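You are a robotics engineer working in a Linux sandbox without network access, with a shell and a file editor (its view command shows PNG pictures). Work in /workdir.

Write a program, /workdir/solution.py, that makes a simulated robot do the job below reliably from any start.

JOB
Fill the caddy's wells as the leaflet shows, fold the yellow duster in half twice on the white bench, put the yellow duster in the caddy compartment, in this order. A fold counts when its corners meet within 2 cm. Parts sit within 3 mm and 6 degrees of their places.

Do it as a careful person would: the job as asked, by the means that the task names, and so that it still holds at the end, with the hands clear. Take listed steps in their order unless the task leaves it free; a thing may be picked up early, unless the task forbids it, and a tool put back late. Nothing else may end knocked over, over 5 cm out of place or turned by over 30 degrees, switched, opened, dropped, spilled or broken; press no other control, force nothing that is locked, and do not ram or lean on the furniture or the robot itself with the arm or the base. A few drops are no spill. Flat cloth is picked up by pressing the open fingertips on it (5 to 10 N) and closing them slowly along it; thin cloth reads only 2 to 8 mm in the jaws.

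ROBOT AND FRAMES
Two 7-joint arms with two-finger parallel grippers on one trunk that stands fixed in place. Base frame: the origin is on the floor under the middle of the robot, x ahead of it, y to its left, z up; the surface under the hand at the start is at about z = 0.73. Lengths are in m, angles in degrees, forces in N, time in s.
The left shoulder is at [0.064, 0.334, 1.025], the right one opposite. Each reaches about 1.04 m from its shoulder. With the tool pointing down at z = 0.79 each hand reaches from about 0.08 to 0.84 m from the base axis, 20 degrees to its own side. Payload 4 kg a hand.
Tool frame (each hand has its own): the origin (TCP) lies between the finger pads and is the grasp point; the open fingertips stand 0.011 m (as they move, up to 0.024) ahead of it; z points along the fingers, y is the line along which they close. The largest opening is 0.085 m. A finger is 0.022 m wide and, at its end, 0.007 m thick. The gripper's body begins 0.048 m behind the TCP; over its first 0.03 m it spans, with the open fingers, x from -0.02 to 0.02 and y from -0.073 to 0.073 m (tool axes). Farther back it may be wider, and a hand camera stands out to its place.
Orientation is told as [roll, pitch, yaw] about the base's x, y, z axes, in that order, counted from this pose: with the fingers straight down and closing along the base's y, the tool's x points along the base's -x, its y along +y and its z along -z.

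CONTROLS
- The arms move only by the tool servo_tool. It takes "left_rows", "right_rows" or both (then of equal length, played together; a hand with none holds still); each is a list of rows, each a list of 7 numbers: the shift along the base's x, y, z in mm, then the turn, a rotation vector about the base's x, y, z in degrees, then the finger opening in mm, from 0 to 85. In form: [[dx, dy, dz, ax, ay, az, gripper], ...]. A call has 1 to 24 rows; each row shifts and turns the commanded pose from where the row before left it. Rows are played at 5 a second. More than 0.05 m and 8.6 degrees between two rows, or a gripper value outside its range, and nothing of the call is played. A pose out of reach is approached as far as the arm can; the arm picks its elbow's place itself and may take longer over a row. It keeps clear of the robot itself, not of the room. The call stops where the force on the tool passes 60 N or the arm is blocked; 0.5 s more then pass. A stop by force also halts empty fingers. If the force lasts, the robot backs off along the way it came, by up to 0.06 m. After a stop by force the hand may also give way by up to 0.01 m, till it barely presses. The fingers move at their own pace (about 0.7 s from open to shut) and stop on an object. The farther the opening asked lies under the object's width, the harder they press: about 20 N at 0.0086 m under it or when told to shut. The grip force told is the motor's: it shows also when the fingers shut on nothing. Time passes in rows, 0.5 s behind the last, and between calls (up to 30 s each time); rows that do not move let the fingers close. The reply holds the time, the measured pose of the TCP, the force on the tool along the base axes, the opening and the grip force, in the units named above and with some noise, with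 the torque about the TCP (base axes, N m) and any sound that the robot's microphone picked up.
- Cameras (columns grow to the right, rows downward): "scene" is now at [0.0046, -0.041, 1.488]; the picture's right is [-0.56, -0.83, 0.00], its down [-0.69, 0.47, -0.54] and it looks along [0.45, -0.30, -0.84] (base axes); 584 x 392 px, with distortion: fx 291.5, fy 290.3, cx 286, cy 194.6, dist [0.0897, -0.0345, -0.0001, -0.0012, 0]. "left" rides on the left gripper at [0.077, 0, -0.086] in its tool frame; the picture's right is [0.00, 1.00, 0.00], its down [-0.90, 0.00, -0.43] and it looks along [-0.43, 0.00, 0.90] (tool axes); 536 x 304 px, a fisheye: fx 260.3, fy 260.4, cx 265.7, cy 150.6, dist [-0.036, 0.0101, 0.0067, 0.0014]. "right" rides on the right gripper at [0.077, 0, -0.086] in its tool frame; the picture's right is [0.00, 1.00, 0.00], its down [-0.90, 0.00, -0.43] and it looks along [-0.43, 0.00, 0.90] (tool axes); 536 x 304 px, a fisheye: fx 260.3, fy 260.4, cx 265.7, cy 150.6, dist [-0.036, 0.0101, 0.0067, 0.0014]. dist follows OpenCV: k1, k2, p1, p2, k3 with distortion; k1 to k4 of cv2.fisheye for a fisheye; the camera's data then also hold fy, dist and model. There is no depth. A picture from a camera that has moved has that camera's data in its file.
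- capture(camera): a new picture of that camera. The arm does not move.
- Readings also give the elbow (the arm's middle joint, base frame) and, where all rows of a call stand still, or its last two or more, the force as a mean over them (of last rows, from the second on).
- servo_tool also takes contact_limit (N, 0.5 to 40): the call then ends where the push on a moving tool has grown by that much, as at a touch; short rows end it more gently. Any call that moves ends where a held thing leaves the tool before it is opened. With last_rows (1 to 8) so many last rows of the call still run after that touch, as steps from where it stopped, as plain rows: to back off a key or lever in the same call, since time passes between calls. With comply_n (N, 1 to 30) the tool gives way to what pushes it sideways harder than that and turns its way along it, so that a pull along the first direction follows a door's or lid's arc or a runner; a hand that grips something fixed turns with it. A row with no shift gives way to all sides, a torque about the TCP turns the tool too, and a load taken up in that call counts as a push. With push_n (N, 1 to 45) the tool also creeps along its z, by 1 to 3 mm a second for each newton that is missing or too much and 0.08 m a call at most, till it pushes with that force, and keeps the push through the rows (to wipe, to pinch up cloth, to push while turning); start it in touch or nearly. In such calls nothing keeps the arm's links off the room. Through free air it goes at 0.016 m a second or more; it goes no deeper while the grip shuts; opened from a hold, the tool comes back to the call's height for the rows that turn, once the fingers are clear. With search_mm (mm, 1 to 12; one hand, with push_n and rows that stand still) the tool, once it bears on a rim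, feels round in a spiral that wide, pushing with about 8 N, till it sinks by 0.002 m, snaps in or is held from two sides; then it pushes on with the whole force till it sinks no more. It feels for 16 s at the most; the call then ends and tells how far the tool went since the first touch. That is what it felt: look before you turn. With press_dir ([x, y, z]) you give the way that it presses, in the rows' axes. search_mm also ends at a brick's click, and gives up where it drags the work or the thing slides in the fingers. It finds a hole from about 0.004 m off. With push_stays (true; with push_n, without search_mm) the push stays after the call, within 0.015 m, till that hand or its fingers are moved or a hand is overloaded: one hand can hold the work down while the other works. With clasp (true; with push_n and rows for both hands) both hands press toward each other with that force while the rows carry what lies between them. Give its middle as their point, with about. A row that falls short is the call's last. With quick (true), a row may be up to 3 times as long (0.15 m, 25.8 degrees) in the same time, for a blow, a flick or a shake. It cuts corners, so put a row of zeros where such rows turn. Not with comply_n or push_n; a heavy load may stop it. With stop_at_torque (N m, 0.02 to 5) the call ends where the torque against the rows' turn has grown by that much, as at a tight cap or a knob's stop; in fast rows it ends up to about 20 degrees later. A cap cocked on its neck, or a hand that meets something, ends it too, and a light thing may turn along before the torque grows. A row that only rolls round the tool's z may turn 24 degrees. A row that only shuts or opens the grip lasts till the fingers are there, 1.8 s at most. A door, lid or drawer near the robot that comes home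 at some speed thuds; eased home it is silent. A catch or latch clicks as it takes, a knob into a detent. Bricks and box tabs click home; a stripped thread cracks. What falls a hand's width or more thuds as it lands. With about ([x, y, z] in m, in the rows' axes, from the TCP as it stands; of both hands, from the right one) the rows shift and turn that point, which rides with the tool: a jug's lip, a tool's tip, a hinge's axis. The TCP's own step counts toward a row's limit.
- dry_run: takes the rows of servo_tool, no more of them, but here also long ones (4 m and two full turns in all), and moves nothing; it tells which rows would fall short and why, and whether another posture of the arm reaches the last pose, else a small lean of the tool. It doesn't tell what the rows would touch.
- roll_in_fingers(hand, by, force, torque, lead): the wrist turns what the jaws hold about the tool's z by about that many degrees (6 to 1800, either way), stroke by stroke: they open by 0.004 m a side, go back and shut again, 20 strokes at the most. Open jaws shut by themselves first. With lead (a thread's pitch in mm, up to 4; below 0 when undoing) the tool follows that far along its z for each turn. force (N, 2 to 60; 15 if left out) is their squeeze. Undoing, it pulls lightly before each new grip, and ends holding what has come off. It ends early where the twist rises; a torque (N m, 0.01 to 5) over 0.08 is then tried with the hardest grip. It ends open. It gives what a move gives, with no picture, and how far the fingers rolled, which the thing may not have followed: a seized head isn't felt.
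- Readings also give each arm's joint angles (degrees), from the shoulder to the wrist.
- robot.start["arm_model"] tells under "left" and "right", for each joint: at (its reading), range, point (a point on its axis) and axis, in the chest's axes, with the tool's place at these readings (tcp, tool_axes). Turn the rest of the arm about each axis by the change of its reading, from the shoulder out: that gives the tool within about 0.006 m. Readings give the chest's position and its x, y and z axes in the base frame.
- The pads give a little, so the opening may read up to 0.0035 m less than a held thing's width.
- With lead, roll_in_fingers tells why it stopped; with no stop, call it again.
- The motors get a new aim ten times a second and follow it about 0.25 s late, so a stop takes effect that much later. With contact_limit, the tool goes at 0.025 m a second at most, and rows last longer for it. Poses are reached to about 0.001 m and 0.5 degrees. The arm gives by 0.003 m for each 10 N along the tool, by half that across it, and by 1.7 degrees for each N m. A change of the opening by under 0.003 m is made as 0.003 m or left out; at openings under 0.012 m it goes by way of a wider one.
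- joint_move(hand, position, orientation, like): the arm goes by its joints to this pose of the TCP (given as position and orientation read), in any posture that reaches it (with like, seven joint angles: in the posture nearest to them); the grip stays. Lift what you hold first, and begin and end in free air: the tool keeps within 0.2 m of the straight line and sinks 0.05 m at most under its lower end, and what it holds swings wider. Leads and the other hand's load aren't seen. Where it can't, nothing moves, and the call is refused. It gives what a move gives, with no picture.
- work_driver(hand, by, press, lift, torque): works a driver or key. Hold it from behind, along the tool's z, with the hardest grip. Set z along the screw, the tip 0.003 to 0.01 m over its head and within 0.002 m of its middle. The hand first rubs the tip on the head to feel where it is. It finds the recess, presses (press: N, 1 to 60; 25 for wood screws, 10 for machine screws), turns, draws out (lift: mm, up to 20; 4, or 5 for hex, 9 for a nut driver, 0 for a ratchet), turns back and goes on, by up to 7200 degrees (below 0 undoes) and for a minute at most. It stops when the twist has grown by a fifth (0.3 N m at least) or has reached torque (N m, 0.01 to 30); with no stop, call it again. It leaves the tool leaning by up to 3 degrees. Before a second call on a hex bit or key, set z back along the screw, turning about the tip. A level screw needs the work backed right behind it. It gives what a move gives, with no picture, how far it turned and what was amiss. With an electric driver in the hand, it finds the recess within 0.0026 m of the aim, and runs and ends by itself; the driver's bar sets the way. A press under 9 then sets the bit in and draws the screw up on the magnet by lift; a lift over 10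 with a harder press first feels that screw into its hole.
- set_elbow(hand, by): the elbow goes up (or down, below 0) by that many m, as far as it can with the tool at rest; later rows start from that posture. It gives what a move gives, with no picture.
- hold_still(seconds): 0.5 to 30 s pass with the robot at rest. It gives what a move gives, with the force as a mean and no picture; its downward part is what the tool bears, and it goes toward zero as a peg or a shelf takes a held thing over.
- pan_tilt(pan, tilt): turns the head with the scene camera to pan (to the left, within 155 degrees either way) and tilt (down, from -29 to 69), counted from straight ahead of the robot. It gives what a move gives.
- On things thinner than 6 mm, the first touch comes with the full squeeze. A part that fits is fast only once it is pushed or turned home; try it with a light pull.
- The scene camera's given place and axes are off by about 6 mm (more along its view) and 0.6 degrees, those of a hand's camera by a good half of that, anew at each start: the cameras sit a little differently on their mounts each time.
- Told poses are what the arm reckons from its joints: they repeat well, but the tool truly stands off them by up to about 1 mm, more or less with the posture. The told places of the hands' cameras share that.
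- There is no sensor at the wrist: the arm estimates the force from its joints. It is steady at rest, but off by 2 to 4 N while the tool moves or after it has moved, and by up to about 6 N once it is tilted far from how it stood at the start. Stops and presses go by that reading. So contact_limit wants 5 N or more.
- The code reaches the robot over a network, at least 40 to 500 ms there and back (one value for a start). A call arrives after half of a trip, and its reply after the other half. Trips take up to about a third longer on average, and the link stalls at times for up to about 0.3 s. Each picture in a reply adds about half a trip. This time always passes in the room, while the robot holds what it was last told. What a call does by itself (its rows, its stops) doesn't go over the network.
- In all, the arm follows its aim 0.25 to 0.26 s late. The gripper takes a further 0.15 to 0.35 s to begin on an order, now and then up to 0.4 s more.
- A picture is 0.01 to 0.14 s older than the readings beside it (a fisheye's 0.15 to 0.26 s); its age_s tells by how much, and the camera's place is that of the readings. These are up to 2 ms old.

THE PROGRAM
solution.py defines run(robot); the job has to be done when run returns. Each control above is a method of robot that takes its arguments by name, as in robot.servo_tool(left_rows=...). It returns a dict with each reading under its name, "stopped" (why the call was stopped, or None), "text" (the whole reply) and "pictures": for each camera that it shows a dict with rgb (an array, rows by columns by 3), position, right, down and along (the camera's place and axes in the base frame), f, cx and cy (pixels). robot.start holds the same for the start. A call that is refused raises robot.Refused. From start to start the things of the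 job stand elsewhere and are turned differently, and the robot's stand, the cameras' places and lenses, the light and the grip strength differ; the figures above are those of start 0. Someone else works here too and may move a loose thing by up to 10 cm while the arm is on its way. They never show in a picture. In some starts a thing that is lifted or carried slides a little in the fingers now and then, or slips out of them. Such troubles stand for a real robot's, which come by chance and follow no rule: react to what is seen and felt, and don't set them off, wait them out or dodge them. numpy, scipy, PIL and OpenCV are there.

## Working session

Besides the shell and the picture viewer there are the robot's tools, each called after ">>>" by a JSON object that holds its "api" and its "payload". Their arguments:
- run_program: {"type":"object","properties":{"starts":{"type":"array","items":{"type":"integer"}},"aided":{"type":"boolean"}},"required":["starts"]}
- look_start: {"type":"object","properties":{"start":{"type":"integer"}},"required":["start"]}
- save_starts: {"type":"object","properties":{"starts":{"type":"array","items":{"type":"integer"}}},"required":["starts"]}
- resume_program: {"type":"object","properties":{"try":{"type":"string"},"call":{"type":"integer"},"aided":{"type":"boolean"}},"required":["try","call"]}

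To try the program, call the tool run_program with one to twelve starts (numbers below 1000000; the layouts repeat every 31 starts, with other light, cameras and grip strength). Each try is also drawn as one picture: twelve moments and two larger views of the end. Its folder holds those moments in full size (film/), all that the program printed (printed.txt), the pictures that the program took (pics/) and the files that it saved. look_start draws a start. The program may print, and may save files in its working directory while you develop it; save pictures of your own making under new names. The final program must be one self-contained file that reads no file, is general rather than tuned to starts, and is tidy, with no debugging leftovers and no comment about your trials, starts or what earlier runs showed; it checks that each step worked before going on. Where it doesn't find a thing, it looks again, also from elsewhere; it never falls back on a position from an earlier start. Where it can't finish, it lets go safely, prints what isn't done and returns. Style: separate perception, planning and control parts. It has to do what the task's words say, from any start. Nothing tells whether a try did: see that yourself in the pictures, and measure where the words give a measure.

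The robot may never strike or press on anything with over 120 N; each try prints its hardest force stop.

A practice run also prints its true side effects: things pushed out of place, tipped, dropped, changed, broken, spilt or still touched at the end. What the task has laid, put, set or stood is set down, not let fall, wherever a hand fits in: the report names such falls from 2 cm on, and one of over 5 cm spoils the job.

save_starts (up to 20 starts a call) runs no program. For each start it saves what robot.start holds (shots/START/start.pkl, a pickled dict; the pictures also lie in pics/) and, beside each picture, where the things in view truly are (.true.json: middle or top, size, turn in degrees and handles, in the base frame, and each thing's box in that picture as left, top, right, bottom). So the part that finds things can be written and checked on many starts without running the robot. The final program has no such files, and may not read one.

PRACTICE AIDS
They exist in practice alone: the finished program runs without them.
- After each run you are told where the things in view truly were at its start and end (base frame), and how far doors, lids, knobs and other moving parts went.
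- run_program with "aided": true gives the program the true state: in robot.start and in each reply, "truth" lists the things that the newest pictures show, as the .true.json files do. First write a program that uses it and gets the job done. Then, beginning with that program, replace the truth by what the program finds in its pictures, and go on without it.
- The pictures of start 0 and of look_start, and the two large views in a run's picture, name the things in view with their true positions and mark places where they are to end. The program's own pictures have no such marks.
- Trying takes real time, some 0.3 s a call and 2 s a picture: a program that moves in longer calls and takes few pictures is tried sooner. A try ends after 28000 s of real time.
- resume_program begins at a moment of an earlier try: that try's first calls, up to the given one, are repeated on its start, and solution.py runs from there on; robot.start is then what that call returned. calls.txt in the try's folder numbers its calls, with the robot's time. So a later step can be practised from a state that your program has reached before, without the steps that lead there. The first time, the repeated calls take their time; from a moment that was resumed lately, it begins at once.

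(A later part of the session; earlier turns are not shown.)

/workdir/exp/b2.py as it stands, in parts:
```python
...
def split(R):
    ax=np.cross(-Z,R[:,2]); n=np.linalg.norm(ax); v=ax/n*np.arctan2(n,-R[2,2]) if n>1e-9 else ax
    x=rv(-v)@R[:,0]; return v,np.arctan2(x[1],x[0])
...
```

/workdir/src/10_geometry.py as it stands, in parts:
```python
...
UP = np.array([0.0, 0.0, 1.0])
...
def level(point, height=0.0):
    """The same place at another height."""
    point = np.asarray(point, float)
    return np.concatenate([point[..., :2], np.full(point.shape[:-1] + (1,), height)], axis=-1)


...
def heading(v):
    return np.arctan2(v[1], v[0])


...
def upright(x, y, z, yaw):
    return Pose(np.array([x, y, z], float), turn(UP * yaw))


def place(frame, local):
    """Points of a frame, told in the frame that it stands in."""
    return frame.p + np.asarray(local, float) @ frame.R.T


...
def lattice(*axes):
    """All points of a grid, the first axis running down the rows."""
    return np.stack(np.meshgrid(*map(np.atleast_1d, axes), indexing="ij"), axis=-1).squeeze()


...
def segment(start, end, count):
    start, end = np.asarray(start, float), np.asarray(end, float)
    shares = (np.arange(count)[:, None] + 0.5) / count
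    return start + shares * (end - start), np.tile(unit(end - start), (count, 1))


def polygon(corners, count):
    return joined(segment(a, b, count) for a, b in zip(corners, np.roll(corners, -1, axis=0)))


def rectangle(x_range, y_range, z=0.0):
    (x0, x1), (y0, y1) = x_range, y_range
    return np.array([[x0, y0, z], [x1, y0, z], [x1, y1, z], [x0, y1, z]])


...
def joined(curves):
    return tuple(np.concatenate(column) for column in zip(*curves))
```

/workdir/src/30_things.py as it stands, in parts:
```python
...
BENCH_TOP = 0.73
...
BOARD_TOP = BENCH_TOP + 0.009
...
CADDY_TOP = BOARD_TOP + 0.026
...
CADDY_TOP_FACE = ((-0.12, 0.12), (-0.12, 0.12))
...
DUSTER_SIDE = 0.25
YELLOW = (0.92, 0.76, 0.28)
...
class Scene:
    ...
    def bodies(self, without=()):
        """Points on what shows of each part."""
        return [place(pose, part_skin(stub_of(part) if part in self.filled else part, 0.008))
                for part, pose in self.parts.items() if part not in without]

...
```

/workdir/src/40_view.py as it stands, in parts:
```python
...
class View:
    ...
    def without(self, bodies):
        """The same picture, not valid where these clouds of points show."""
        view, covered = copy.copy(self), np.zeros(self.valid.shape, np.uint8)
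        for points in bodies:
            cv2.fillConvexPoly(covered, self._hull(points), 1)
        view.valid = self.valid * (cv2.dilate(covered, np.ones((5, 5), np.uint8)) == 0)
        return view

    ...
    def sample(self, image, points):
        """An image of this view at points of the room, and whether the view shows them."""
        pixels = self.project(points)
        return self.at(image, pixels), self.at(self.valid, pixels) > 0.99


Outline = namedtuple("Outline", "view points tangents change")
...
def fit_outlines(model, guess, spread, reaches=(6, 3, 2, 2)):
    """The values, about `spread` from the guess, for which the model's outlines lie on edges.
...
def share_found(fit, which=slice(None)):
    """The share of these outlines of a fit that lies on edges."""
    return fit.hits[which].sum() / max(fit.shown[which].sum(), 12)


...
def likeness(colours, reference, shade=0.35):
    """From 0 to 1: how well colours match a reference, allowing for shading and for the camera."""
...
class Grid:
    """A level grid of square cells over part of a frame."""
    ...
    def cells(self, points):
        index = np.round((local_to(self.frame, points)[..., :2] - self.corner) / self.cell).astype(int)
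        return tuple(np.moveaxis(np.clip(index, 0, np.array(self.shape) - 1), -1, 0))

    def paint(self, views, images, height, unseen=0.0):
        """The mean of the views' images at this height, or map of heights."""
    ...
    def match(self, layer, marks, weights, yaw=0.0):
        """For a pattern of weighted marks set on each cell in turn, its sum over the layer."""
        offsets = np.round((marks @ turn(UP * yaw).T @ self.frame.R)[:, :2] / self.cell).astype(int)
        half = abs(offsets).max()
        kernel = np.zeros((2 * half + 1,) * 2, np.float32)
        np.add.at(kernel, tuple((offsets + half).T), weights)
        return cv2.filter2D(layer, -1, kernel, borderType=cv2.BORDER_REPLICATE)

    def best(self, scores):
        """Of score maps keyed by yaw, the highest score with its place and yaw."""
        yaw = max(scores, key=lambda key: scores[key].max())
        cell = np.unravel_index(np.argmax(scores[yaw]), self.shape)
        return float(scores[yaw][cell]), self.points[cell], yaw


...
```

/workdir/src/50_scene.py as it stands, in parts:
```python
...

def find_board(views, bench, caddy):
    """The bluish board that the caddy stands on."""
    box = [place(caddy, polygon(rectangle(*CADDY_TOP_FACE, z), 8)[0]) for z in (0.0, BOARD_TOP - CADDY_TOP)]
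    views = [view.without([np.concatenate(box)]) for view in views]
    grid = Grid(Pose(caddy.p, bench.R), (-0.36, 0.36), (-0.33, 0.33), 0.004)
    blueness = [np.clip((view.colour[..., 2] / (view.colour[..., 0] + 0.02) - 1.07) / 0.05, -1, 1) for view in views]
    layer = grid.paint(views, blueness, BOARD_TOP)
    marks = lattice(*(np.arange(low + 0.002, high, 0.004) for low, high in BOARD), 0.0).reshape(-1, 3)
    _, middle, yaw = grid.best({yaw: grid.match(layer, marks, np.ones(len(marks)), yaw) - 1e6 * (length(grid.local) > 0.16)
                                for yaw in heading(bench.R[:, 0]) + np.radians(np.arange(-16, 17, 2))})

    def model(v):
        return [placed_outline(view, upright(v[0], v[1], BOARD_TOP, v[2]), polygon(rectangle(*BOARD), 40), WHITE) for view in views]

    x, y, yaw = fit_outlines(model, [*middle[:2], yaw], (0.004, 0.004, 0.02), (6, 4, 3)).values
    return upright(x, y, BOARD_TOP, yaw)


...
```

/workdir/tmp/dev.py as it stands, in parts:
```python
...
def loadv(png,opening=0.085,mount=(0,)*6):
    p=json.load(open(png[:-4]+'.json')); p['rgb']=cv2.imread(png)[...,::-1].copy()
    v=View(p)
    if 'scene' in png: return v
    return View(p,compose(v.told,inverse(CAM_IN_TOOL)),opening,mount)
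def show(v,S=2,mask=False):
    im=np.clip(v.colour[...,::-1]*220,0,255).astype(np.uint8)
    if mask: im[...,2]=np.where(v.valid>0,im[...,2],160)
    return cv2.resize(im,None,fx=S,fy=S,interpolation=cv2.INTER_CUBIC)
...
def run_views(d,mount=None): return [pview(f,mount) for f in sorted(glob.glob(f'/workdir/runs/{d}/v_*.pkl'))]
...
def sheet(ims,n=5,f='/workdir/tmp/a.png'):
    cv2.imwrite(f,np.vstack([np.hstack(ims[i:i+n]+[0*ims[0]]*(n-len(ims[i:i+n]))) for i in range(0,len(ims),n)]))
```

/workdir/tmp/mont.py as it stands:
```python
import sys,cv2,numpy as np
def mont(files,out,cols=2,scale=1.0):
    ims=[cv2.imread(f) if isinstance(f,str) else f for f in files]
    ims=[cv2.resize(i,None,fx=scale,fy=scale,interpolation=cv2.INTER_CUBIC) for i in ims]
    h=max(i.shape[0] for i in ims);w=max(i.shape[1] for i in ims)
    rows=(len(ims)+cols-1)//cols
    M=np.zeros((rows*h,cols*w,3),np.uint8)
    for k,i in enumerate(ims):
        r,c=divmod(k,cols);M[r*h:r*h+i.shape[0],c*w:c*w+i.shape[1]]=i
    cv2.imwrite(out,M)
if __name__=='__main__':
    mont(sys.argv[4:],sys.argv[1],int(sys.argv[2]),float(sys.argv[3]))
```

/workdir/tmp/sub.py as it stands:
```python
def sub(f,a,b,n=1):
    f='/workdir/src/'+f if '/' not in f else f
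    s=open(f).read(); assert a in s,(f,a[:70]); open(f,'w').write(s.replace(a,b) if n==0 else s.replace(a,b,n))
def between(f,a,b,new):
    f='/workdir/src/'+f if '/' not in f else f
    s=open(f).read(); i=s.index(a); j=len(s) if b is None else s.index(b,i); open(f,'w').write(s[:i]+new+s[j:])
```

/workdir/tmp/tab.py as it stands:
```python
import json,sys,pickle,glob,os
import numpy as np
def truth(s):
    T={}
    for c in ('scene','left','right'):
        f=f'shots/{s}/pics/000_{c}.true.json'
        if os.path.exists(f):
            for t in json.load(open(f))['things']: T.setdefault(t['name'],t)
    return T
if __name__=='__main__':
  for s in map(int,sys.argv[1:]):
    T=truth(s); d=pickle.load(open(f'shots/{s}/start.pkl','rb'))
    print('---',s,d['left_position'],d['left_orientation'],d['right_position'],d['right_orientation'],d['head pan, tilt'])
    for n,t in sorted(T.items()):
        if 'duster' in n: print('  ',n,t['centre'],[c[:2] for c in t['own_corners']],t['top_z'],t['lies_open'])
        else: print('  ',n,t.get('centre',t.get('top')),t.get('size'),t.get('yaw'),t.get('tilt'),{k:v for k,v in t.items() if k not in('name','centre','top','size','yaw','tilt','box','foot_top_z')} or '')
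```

```bash
cd /workdir && grep -n "ridge_way" exp/e1[2-6].py | cut -c1-330; for r in 017 018 019 020 021 022; do grep -h "REL fold1" runs/${r}_*/log.txt | cut -c1-110 | sed "s/^/$r /"; done; cat exp/e15.py | head -16 | cut -c1-260
```

```text
exp/e15.py:16:    carry(T,H,ridge_way(grips,[(None,0,0,Z),(None,0.02,0,Z)]),step=0.004)
exp/e15.py:17:    carry(T,H,ridge_way(grips,[(None,0.02,0,Z),(None,0.13,0,Z),(L.B(-0.34,y),0.13,a,Z),(L.B(-0.34,y),0.05,a,Z)])); L.rel('hang','right')
exp/e15.py:18:    carry(T,H,ridge_way(grips,[(L.B(-0.34,y),0.05,a,Z),(L.B(-0.26,y),0.04,a,Z),(L.B(-0.19,y),0.015,a,L.fw*0.15),(L.B(-0.16,y),0.008,a,L.fw*0.2)])); L.rel('down','right'); T.say('up')
exp/e15.py:27:    carry(T,H,ridge_way(grips,[(None,0,0,Z),(None,0.02,0,Z)]) if 0 else [{h:(g.anchor,Z)},{h:(g.anchor+UP*0.02,Z)}],step=0.004)
018 REL fold1 (-10 -160 1) (-260 -158 1) (-263 -157 1) (-17 -154 2) max 253 top 14
018 REL fold1 (-14 -160 1) (-264 -158 1) (-267 -160 1) (-19 -155 2) max 253 top 15
018 REL fold1 (-16 -160 1) (-265 -158 1) (-269 -157 1) (-23 -155 2) max 253 top 14
018 REL fold1 (-15 -161 1) (-264 -158 1) (-267 -159 2) (-21 -155 2) max 252 top 15
018 REL fold1 (-16 -160 1) (-265 -159 1) (-267 -158 1) (-21 -156 2) max 252 top 15
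018 REL fold1 (-15 -159 1) (-265 -158 1) (-269 -157 2) (-23 -154 2) max 254 top 15
019 REL fold1 (-12 -161 1) (-262 -158 1) (-264 -158 2) (-18 -156 2) max 252 top 15
019 REL fold1 (-14 -160 1) (-264 -158 1) (-267 -160 1) (-19 -155 2) max 253 top 15
019 REL fold1 (-16 -159 1) (-266 -157 1) (-269 -156 1) (-23 -155 2) max 253 top 15
019 REL fold1 (-1 -124 1) (-249 -157 1) (-260 -161 1) (-13 -149 1) max 261 top 25
019 REL fold1 (-16 -159 1) (-266 -158 1) (-269 -158 2) (-23 -154 2) max 252 top 15
019 REL fold1 (-13 -159 1) (-263 -158 1) (-267 -158 2) (-21 -153 2) max 254 top 14
020 REL fold1 (-264 -54 2) (-264 -304 3) (-259 -301 1) (-257 -57 1) max 250 top 13
020 REL fold1 (-265 -56 1) (-265 -306 3) (-261 -303 1) (-256 -58 1) max 250 top 13
020 REL fold1 (-264 -57 2) (-262 -307 3) (-249 -308 1) (-258 -60 1) max 251 top 15
020 REL fold1 (-265 -57 1) (-264 -307 3) (-260 -303 1) (-256 -59 1) max 250 top 13
020 REL fold1 (-264 -57 2) (-265 -306 3) (-260 -304 1) (-257 -59 1) max 250 top 12
020 REL fold1 (-265 -56 2) (-264 -305 3) (-259 -304 1) (-257 -59 1) max 250 top 13
022 REL fold1 (-264 -55 1) (-264 -305 3) (-261 -302 1) (-253 -57 1) max 250 top 12
022 REL fold1 (-265 -56 1) (-265 -306 3) (-262 -303 1) (-256 -58 1) max 250 top 13
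022 REL fold1 (-266 -57 1) (-264 -306 3) (-260 -304 1) (-255 -59 1) max 250 top 13
022 REL fold1 (-264 -57 2) (-265 -306 3) (-260 -302 1) (-259 -58 1) max 250 top 13
022 REL fold1 (-267 -53 2) (-264 -303 3) (-257 -303 1) (-259 -58 1) max 250 top 13
022 REL fold1 (-265 -54 2) (-264 -305 3) (-259 -303 1) (-258 -59 1) max 250 top 13
def run2(robot):
    T=Rig(robot); L=Lab(robot); c=np.array(L.tr['yellow duster']['own_corners']); Z=np.zeros(3)
    i=START//31
    w,F,il,ir,G=[(0.036,7,0.012,0.02,0.035),(0.066,7,0.012,0.02,0.035),(0.054,7,0.012,0.02,0.045),(0.038,10,0.02,0.02,0.045),(0.068,10,0.02,0.02,0.028),(0.066,4,0.012,0.02,0.055)][i%6]
    log('variant',w,F,il,ir,G)
    c=fold_one(T,L,c)
    for n in range(3):
        far,near=(c[0]+c[3])/2,(c[1]+c[2])/2; far[2]=near[2]=0.732; d=unit(far-near); e=np.cross(d,UP); m=(far+near)/2
        grips={'left':Pinch(m-e*(0.119-il),d,tool_frame(e,25),w,0,0),'right':Pinch(m-e*ir,d,tool_frame(e,-10),w,0,0)}
        if n==0: T.move({h:Pose(pinch_pose(g,w,0.11).p+e*(0.03 if h=='right' else -0.03),g.R) for h,g in grips.items()})
        H=pinch(T,grips,F); c1=L.rel('pinched2','right',False); robot.capture(camera='left')
        fl=np.array([abs((c1[k]-grips['right'].anchor)@d)*1000 for k in (0,1,3,2)]); log('REL flanks2',fl.round(),[(round(T.width(h)*1000,1),round(T.reply[h+'_gripper_force'])) for h in HANDS])
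        if np.ptp(fl)<13: break
        unpinch(T,grips); c=L.rel('un','right')
    a=wrap(heading(-L.lf)-heading(e)); y=-0.125
    carry(T,H,ridge_way(grips,[(None,0,0,Z),(None,0.02,0,Z)]),step=0.004)
```

```bash
cd /workdir && ls runs/018_start8 runs/022_start8 | head -30; find runs/018_start8 -name "*.py" | head; grep -n "carry(T,H,ridge_way" -r runs/018_start8/*.py 2>/dev/null | cut -c1-300; grep -n "0.13\|0.14" exp/e7.py exp/e8.py exp/e6.py | cut -c1-260 | head; grep -h "REL" runs/022_start*/log.txt | cut -c1-120 | grep -E "REL (w|fold2|stroked|end)" | head -50
```

```text
runs/018_start8:
calls.txt
film
film.png
log.txt
pics
printed.txt
solution.py

runs/022_start8:
calls.txt
film
film.png
log.txt
pics
printed.txt
solution.py
runs/018_start8/solution.py
233:    carry(T,H,ridge_way(grips,[(None,0,0,Z),(None,0.02,0,Z)]),step=0.004)
234:    carry(T,H,ridge_way(grips,[(None,0.02,0,Z),(None,0.13,0,Z),(L.B(-0.34,y),0.13,a,Z),(L.B(-0.34,y),0.05,a,Z)])); L.rel('hang','right')
235:    carry(T,H,ridge_way(grips,[(L.B(-0.34,y),0.05,a,Z),(L.B(-0.26,y),0.04,a,Z),(L.B(-0.19,y),0.015,a,L.fw*0.15),(L.B(-0.16,y),0.008,a,L.fw*0.2)])); L.rel('down','right'); T.say('up')
244:    carry(T,H,ridge_way(grips,[(None,0,0,Z),(None,0.02,0,Z)]) if 0 else [{h:(g.anchor,Z)},{h:(g.anchor+UP*0.02,Z)}],step=0.004)
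exp/e7.py:18:    G=Ridge(T); G.via(dict(z=0.02,step=0.004),dict(z=0.13)); G.via(dict(xy=B(-0.13,-0.25),a=turn))
exp/e7.py:19:    G.via(dict(xy=B(-0.13,-0.17),z=0.085),dict(xy=B(-0.13,-0.05),z=0.006,lean=lf*0.26))
exp/e7.py:26:    G=Ridge(T); G.via(dict(z=0.02,step=0.004),dict(z=0.135)); T.say('up'); robot.hold_still(seconds=1); rel('hang',T.cloth('hang','left'))
exp/e7.py:34:        edge=[dict(xy=B(-0.34,y),z=L+0.015),dict(z=0.05),dict(xy=B(-0.2,y),z=0.04),dict(xy=B(-0.13,y),z=0.008,lean=u*0.17)],
exp/e7.py:36:        G.via(dict(z=0.135,lean=O),step=0.02); G.via(dict(W[0],z=0.135),step=0.02); robot.hold_still(seconds=0.5)
exp/e8.py:21:    G=Ridge(T); G.via(dict(z=0.02,step=0.004),dict(z=0.13)); G.via(dict(xy=B(-0.13,-0.25),a=turn))
exp/e8.py:22:    G.via(dict(xy=B(-0.13,-0.17),z=0.085),dict(xy=B(-0.13,-0.05),z=0.004,lean=lf*0.26))
exp/e8.py:36:    G.via(dict(z=0.135-z0)); robot.hold_still(seconds=1); rel('hang',T.cloth('hang','right'))
exp/e6.py:15:    T.hang(0.12,lf,B(-0.13,-0.05),turn,0.15,0.006,lean=15,spread=0.002,name='1')
REL w -1 0.001 3.1 11 other end moved [-3. -1.] own [15. 19.]
REL w 1 0.0004 3.6 35 other end moved [-4. -4.] own [3. 7.]
REL fold2 (-258 12 1) (-252 11 6) (-249 -4 21) (-249 6 1) max 27 top 21
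REL stroked (-257 37 12) (-248 37 27) (-242 37 54) (-245 32 10) max 45 top 54
REL w3 3.6 14
REL end (-253 221 16) (-246 225 18) (-249 212 25) (-241 224 16) max 17 top 30
REL w -1 0.0015 3.2 4 other end moved [-4.  1.] own [14. 18.]
REL w 1 0.001 3.6 31 other end moved [-3. -2.] own [2. 9.]
REL fold2 (-263 3 1) (-255 4 5) (-249 -13 22) (-254 -5 1) max 30 top 22
REL stroked (-261 15 10) (-249 25 20) (-235 25 52) (-245 6 1) max 55 top 52
REL w3 0.0 25
REL end (-261 15 10) (-249 25 20) (-236 21 48) (-247 7 1) max 50 top 48
REL w -1 0.0004 2.8 10 other end moved [-6. -4.] own [6. 7.]
REL w 1 0.0015 3.7 38 other end moved [-2. -3.] own [1. 8.]
REL fold2 (-264 13 1) (-257 15 13) (-251 -4 25) (-255 6 1) max 32 top 25
REL stroked (-267 25 6) (-255 45 34) (-241 59 49) (-249 23 1) max 61 top 49
REL w3 0.0 30
REL end (-267 25 6) (-255 45 33) (-244 54 45) (-249 21 1) max 55 top 45
REL w -1 0.001 3.3 9 other end moved [-1.  0.] own [18.  6.]
REL w 1 0.0015 4.0 37 other end moved [-1. -1.] own [ 5. 11.]
REL fold2 (-265 6 2) (-260 11 2) (-254 -2 16) (-255 3 1) max 20 top 33
REL stroked (-267 12 1) (-262 12 3) (-257 15 10) (-255 9 1) max 14 top 32
REL w3 11.9 32
REL end (-243 210 16) (-239 198 17) (-234 196 19) (-231 210 16) max 17 top 34
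REL w -1 0.0015 2.1 17 other end moved [ 1. 10.] own [19. 12.]
REL w 1 0.0004 2.5 19 other end moved [-3. -4.] own [23. 13.]
REL w 1 0.002 2.1 41 other end moved [-2. -2.] own [18. 10.]
REL w -1 0.0004 2.8 7 other end moved [-1.  1.] own [18. 18.]
REL w 1 0.001 3.6 28 other end moved [-1.  0.] own [ 2. 14.]
REL fold2 (-258 2 1) (-257 -1 19) (-250 -19 27) (-255 -18 1) max 35 top 29
REL stroked (-262 8 2) (-255 23 34) (-247 21 30) (-256 13 1) max 36 top 34
REL w3 2.0 6
REL end (-165 199 17) (-132 222 15) (-230 216 17) (-233 220 16) max 101 top 59
```

```bash
cd /workdir && for r in 020 021; do for d in runs/${r}_*; do echo $d $(grep -h variant $d/log.txt); grep -hE "REL (w|fold2|str|flat|end|down2)" $d/log.txt | cut -c1-110; done; done; ls runs/022_start101/pics | grep png; sed -n '/^def fold_one/,/^class Lab/p' runs/018_start8/solution.py | grep -n "carry" | cut -c1-300
```

```text
runs/020_start101 variant -1 0.034 0.06 15 8 0.012
REL w [(2.1, 35)]
REL down2 (-259 -257 25) (-267 -310 3) (-257 -317 1) (-281 -168 3) max 151 top 39
REL fold2 (-250 -315 5) (-267 -310 3) (-257 -317 1) (-288 -168 1) max 152 top 29
runs/020_start132 variant 1 0.034 0.05 30 12 0.02
REL w [(4.3, 20)]
REL down2 (-265 -37 1) (-250 -95 39) (-246 -93 34) (-257 -40 1) max 70 top 39
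REL fold2 (-265 -37 2) (-258 -25 1) (-253 -35 13) (-257 -40 1) max 17 top 21
runs/020_start163 variant -1 0.036 0.07 0 12 0.008
REL w [(2.1, 38)]
REL down2 (-256 -262 14) (-262 -313 3) (-249 -317 1) (-276 -151 1) max 168 top 31
REL fold2 (-253 -314 5) (-262 -313 3) (-249 -317 1) (-288 -159 1) max 162 top 29
runs/020_start39 variant 1 0.034 0.06 0 8 0.012
REL w [(4.0, 37)]
REL down2 (-267 -54 1) (-255 -112 17) (-251 -107 11) (-257 -56 1) max 61 top 32
REL fold2 (-267 -54 2) (-261 -42 1) (-257 -53 15) (-257 -56 1) max 18 top 21
runs/020_start70 variant 1 0.048 0.06 30 8 0.015
REL w [(9.1, 40)]
REL down2 (-267 -45 1) (-255 -105 27) (-255 -107 23) (-257 -47 1) max 68 top 37
REL fold2 (-267 -45 1) (-254 -42 4) (-256 -71 16) (-257 -47 1) max 32 top 26
runs/020_start8 variant 1 0.034 0.06 30 8 0.012
REL w [(4.0, 28)]
REL down2 (-264 -49 2) (-252 -106 31) (-247 -103 24) (-256 -54 1) max 65 top 32
REL fold2 (-264 -49 2) (-258 -45 2) (-253 -57 15) (-256 -54 1) max 18 top 20
runs/021_start8
REL waited (-264 -49 2) (-258 -45 2) (-253 -57 15) (-256 -54 1) max 18 top 20
REL stroke (-264 -49 2) (-260 -43 1) (-255 -49 3) (-256 -54 1) max 11 top 20
000_left.png
000_right.png
000_scene.png
019_right.png
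024_right.png
040_right.png
052_right.png
071_right.png
083_right.png
101_right.png
104_right.png
109_right.png
123_right.png
126_right.png
143_right.png
148_right.png
149_scene.png
151_right.png
155_right.png
14:    carry(T, H, ridge_way(grips, [(None, 0, 0, Z), (None, 0.02, 0, Z)]), step=0.004)
15:    carry(T, H, ridge_way(grips, [(None, 0.02, 0, Z), (None, 0.13, 0, Z), (L.B(-0.14, -0.25), 0.13, a, Z), (L.B(-0.14, -0.17), 0.085, a, Z), (L.B(-0.14, -0.05), 0.004, a, L.lf * 0.26)]))
```

```bash
cd /workdir && cat > tmp/t.py <<'E'
from dev import *
fs=sorted(glob.glob('runs/022_start101/pics/*right.png'))[1:]
ims=[]
for f in fs[:12]:
    im=cv2.imread(f); cv2.putText(im,f.split('/')[-1],(5,15),0,0.5,(0,0,255),1); ims.append(im)
sheet(ims,3)
E
python3 tmp/t.py; grep -E "^(REL|rel)" runs/022_start101/log.txt | cut -c1-30 | tr '\n' ';'
```

```text
rel pinched (-219 -21 2) (-221;REL flanks [110.  99. 107. 112;rel un (-234 -19 1) (-235 -269;rel pinched (-221 -22 1) (-219;REL flanks [109. 103. 105. 112;REL fold1 (-264 -55 1) (-264 -;rel pinched2 (-244 -70 32) (-2;REL w -1 0.001 3.1 11 other en;REL un (-253 4 1) (-263 -243 3;rel pinched2 (-258 1 1) (-247 ;REL w 1 0.0004 3.6 35 other en;rel over (-257 11 1) (-245 -10;REL fold2 (-258 12 1) (-252 11;REL stroked (-257 37 12) (-248;REL pinched3 (-257 37 11) (-25;REL w3 3.6 14;REL hang3 (-255 294 1) (-246 2;REL down3 (-252 221 16) (-246 ;REL end (-253 221 16) (-246 22;
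```

View /workdir/tmp/a.png

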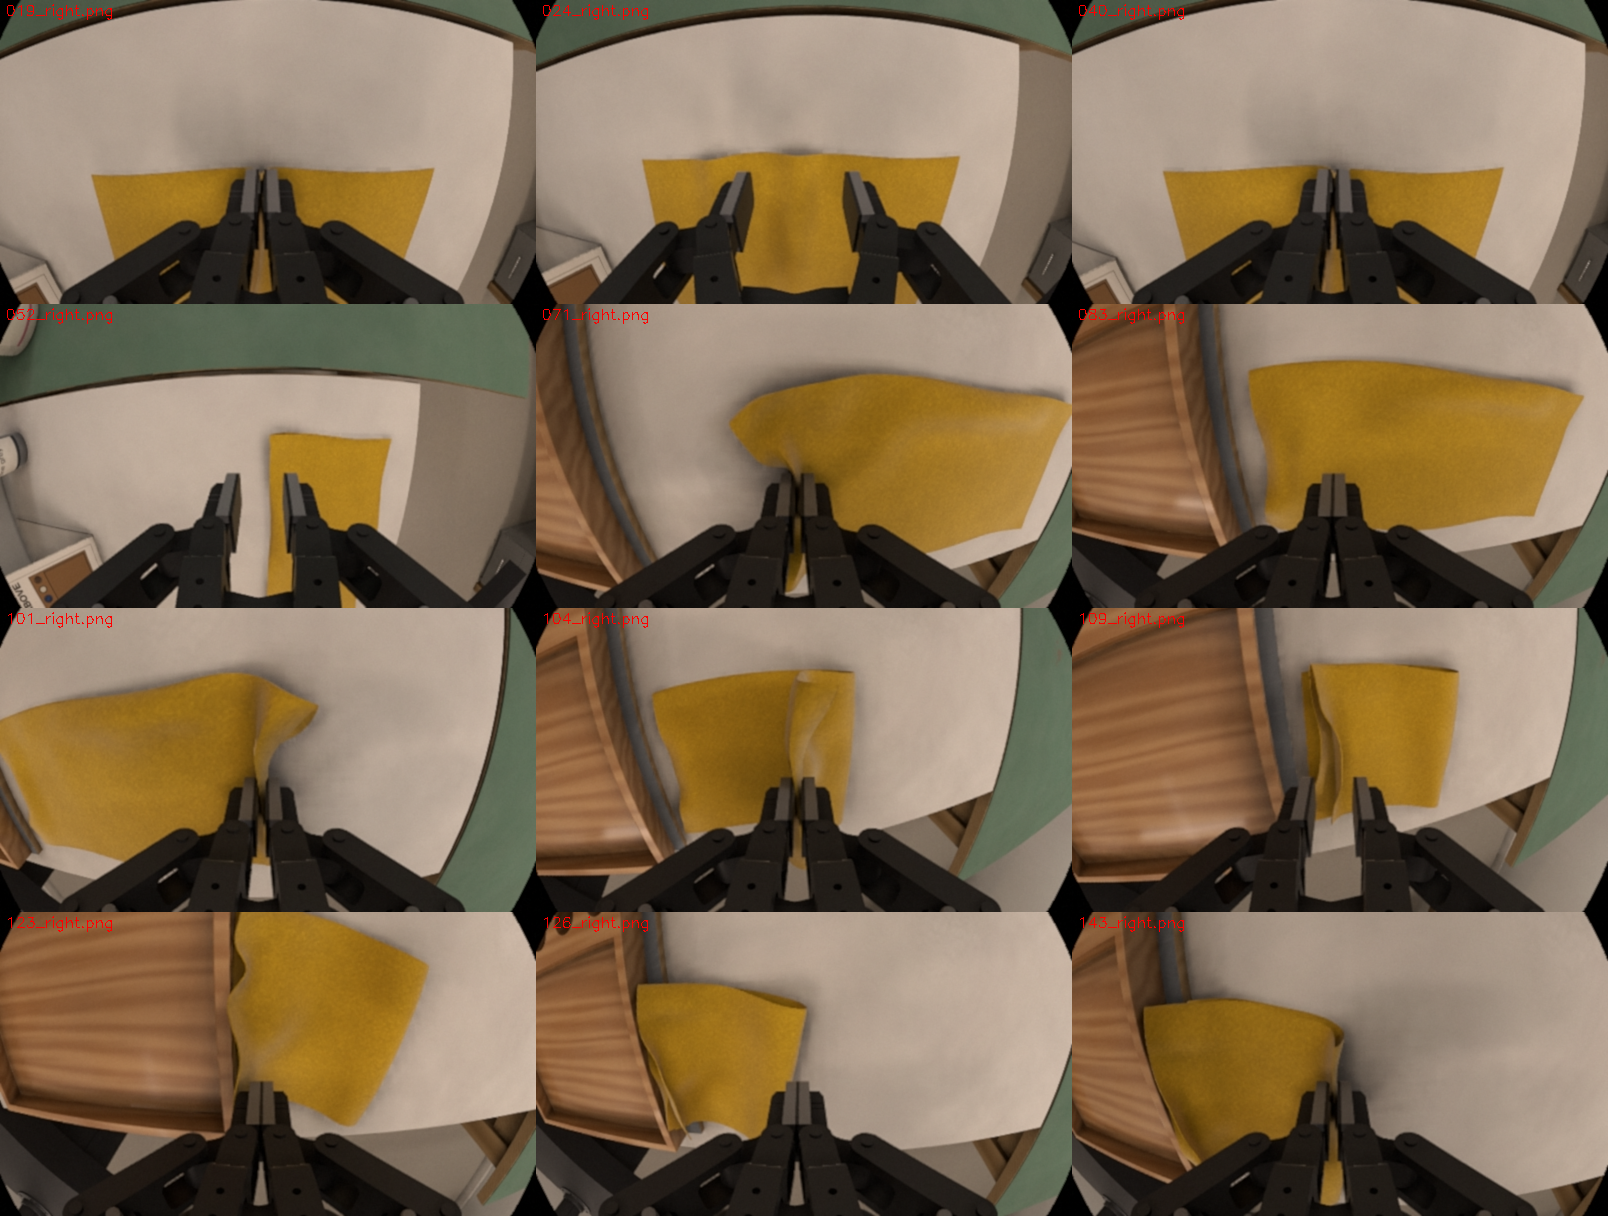

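```bash
cd /workdir && cat tmp/plan.py | head -30 && cat > src/57_duster.py <<'E'
# --------------------------------------------------------------------------------------
# Perception: the duster
# --------------------------------------------------------------------------------------

OFF_YELLOW = (-0.4, -0.25, 1.0)
# The duster's outline at one stage of folding: its depth and width, how far a corner may be out of true,
# and the heights of its right, far, left and near sides.
Stage = namedtuple("Stage", "depth width slack heights")
FLAT = Stage(DUSTER_SIDE, DUSTER_SIDE, 0.0007, (0.001, 0.001, 0.001, 0.001))
HALVED = Stage(0.118, DUSTER_SIDE, 0.006, (0.003, 0.006, 0.003, 0.002))
QUARTERED = Stage(0.120, 0.125, 0.006, (0.009, 0.008, 0.004, 0.003))
# corners: near right, far right, far left, near left; share: how much of the sides lies on edges;
# stray: the area by which the yellow differs from the outline, as a share of the outline's.
Sheet = namedtuple("Sheet", "corners share stray")


def yellowness(view):
    return np.clip(likeness(view.colour, YELLOW, 0.9) * 3 - 0.25, 0, 1)


def frame_of(corners):
    """The frame in the middle of four corners, on the bench."""
    left = corners[2] + corners[3] - corners[0] - corners[1]
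    return upright(*corners.mean(axis=0)[:2], BENCH_TOP, heading(left) - np.pi / 2)


def sides_of(corners, stage):
    """Each side as a curve, leaving out its very ends."""
    ends = zip(corners, np.roll(corners, -1, axis=0), stage.heights)
    return [segment(level(a + 0.04 * (b - a), BENCH_TOP + z), level(b + 0.04 * (a - b), BENCH_TOP + z), 24) for a, b, z in ends]


def open_views(views, scene):
    """The views without the caddy and what stands in it."""
    return [view.without([caddy_box(scene.caddy), *scene.bodies()]) for view in views]


def find_duster(views, scene, stage):
    """The duster's outline on the bench, or None if there is nothing like it."""
    views = open_views(views, scene)
    grid = Grid(scene.bench, (-0.34, 0.3), (-0.4, 0.4), 0.003)
    yellow = grid.paint(views, [yellowness(view) for view in views], BENCH_TOP + 0.003, 0.5)
    half = np.array([stage.depth, stage.width]) / 2
    marks = lattice(*(np.arange(-size + 0.002, size, 0.004) for size in half), 0.0).reshape(-1, 3)
    score, middle, yaw = grid.best({yaw: grid.match(yellow, marks, np.full(len(marks), 1 / len(marks)), yaw)
                                    for yaw in heading(scene.bench.R[:, 0]) + np.radians(np.arange(-44, 45, 2))})
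    if score < 0.6:
        return None

    def corners(v):
        return place(upright(v[0], v[1], BENCH_TOP, v[2]), rectangle(*np.outer(half, [-1, 1])) + level(v[3:].reshape(4, 2)))

    def model(v):
        return [Outline(view, *side, OFF_YELLOW) for view in views for side in sides_of(corners(v), stage)]

    fit = fit_outlines(model, [*middle[:2], yaw] + [0.0] * 8, [0.006, 0.006, 0.04] + [stage.slack] * 8, (12, 8, 5, 4))
    outline = np.column_stack(grid.cells(corners(fit.values)))[:, ::-1].astype(np.int32)
    inside = cv2.fillConvexPoly(np.zeros(grid.shape, np.uint8), outline, 1)
    near = cv2.dilate(inside, np.ones((61, 61), np.uint8)) > cv2.dilate(inside, np.ones((5, 5), np.uint8))
    stray = np.sum(near & (yellow > 0.75)) + np.sum((cv2.erode(inside, np.ones((5, 5), np.uint8)) > 0) & (yellow < 0.25))
    return Sheet(corners(fit.values), share_found(fit), stray / inside.sum())


def yellow_reach(view, starts, direction, most):
    """How far the yellow reaches from these points on the bench along a direction; nan if the view doesn't show it."""
    steps = np.arange(0, most, 0.0005)
    yellow, shown = view.sample(yellowness(view), starts[:, None] + steps[:, None] * direction)
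    last = np.argmax(np.cumsum((yellow - 0.5) * shown, axis=1), axis=1)
    clear = [steps[k] for k, row in zip(last, shown) if 4 <= k < len(steps) - 5 and row[k - 4:k + 5].all()]
    return np.median(clear) if len(clear) > 1 else np.nan


def flanks(view, anchor, inward):
    """How far the duster reaches to either side of a pinch on its middle line."""
    starts = anchor + np.outer(np.linspace(0.0, 0.03, 7), inward)
    return np.array([0.06 + yellow_reach(view, starts + 0.06 * side, side, 0.09) for side in np.outer([1, -1], np.cross(inward, UP))])


def left_end_shift(view, corners):
    """How far the left end of the halved duster has moved from these corners."""
    _, far, left, near = sides_of(corners, HALVED)
    points, tangents = joined([(far[0][-5:], far[1][-5:]), left, (near[0][:5], near[1][:5])])
    fit = fit_outlines(lambda v: [Outline(view, points + level(v), tangents, OFF_YELLOW)], (0.0, 0.0), (0.01, 0.01), (25, 12, 6, 4))
    return level(fit.values) if share_found(fit) > 0.25 else np.zeros(3)
E
PYTHONPATH=tmp python3 - <<'P'
from sub import *
sub('50_scene.py','''def find_board(views, bench, caddy):
    """The bluish board that the caddy stands on."""
    box = [place(caddy, polygon(rectangle(*CADDY_TOP_FACE, z), 8)[0]) for z in (0.0, BOARD_TOP - CADDY_TOP)]
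    views = [view.without([np.concatenate(box)]) for view in views]
''','''def caddy_box(caddy):
    return place(caddy, joined(polygon(rectangle(*CADDY_TOP_FACE, z), 8) for z in (0.0, BOARD_TOP - CADDY_TOP))[0])


def find_board(views, bench, caddy):
    """The bluish board that the caddy stands on."""
    views = [view.without([caddy_box(caddy)]) for view in views]
''')
P
cat > tmp/t.py <<'E'
from dev import *
ims=[]
for s in (0,2,3,4,6,14,16,27):
    V=[v for v in run_views(f'026_start{s}') if 'yellow duster' in v.truth and v.tool is not None]
    v=max(V,key=lambda v:yellowness(v).sum()); y=yellowness(v); m=cv2.erode((y>0.3).astype(np.uint8),np.ones((9,9)))>0
    print(s,v.tag,np.percentile(likeness(v.colour,YELLOW,0.9)[m],[2,50]).round(2),np.median(v.colour[m],0))
    ims.append(np.hstack([show(v,1),cv2.cvtColor((y*255).astype(np.uint8),cv2.COLOR_GRAY2BGR)])[::2,::2].copy())
for n in (19,52,101,104,109,143,155):
    v=loadv(f'runs/022_start101/pics/{n:03d}_right.png',0.0); y=yellowness(v)
    ims.append(np.hstack([show(v,1),cv2.cvtColor((y*255).astype(np.uint8),cv2.COLOR_GRAY2BGR)])[::2,::2].copy())
sheet(ims,3)
E
python3 tmp/t.py
```

```text
from dev import *
import time
SC=pickle.load(open('tmp/sc23.pkl','rb'))
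def truth_scene(s):
    T=tab.truth(s); B=tframe(T['white bench']); t=T.get('polishing kit leaflet'); L=moved(tframe(t,.73),-tframe(t).R[:,0]*.0945) if t else Pose(place(B,[.095,.03,0]),B.R)
    sc=Scene(B,tframe(T['wooden caddy'],CADDY_TOP),L); t=T.get('polishing project board'); sc.board=tframe(t) if t else Pose(place(B,[-.095,.18,0]),B.R)
    for p in PARTS:
        t=T[p.name]; sc.parts[p]=Pose(*SC[s][4][p.name]) if t['tilt']>10 else upright(*t['centre'][:2],t['foot_top_z'][0],0)
    return sc
if __name__=='__main__':
  for s in (map(int,sys.argv[1:]) if sys.argv[1:] else range(31)):
    sc=truth_scene(s); rolls={h:0 for h in HANDS}; hc={h:0 for h in HANDS}; o=[]; t0=time.time()
    for k,p in enumerate(PARTS):
        for n in range(6):
            R=next_transfers(sc,p,rolls,hc)
            if not R: o.append('NONE'); break
            t=R[0]; hold=hold_of(t.pick,sc.parts[t.part]); o.append('%s%s%s %.1f t%d/%d'%(t.part.name[0],'C' if t.well is None else 'W',t.hand[0],t.cost,round(np.degrees(np.arcsin(t.pick.R[2,0]))),round(hold_tilt(hold))))
            hc={h:1.5*(h!=t.hand) for h in HANDS}; rolls[t.hand]=wrist_roll(t.hand,t.put); sc.parts[t.part]=compose(t.put,hold)
            if t.well is not None: break
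        sc.filled.append(p); sc.parts[p]=sc.seat(k)
    print(s,' | '.join(o),round(time.time()-t0,1))
0 022_right [0.38 0.62] [0.8883 0.7258 0.1909]
2 016_left [0.59 0.87] [0.8376 0.6919 0.2148]
3 017_left [0.44 0.64] [0.8186 0.6605 0.1733]
4 016_left [0.62 0.91] [0.8505 0.6977 0.2396]
6 017_left [0.56 0.91] [0.8577 0.707  0.2269]
14 016_left [0.48 0.89] [0.8514 0.6963 0.2345]
16 016_left [0.54 0.9 ] [0.8989 0.732  0.2952]
27 025_right [0.41 0.61] [0.8579 0.7028 0.184 ]
```

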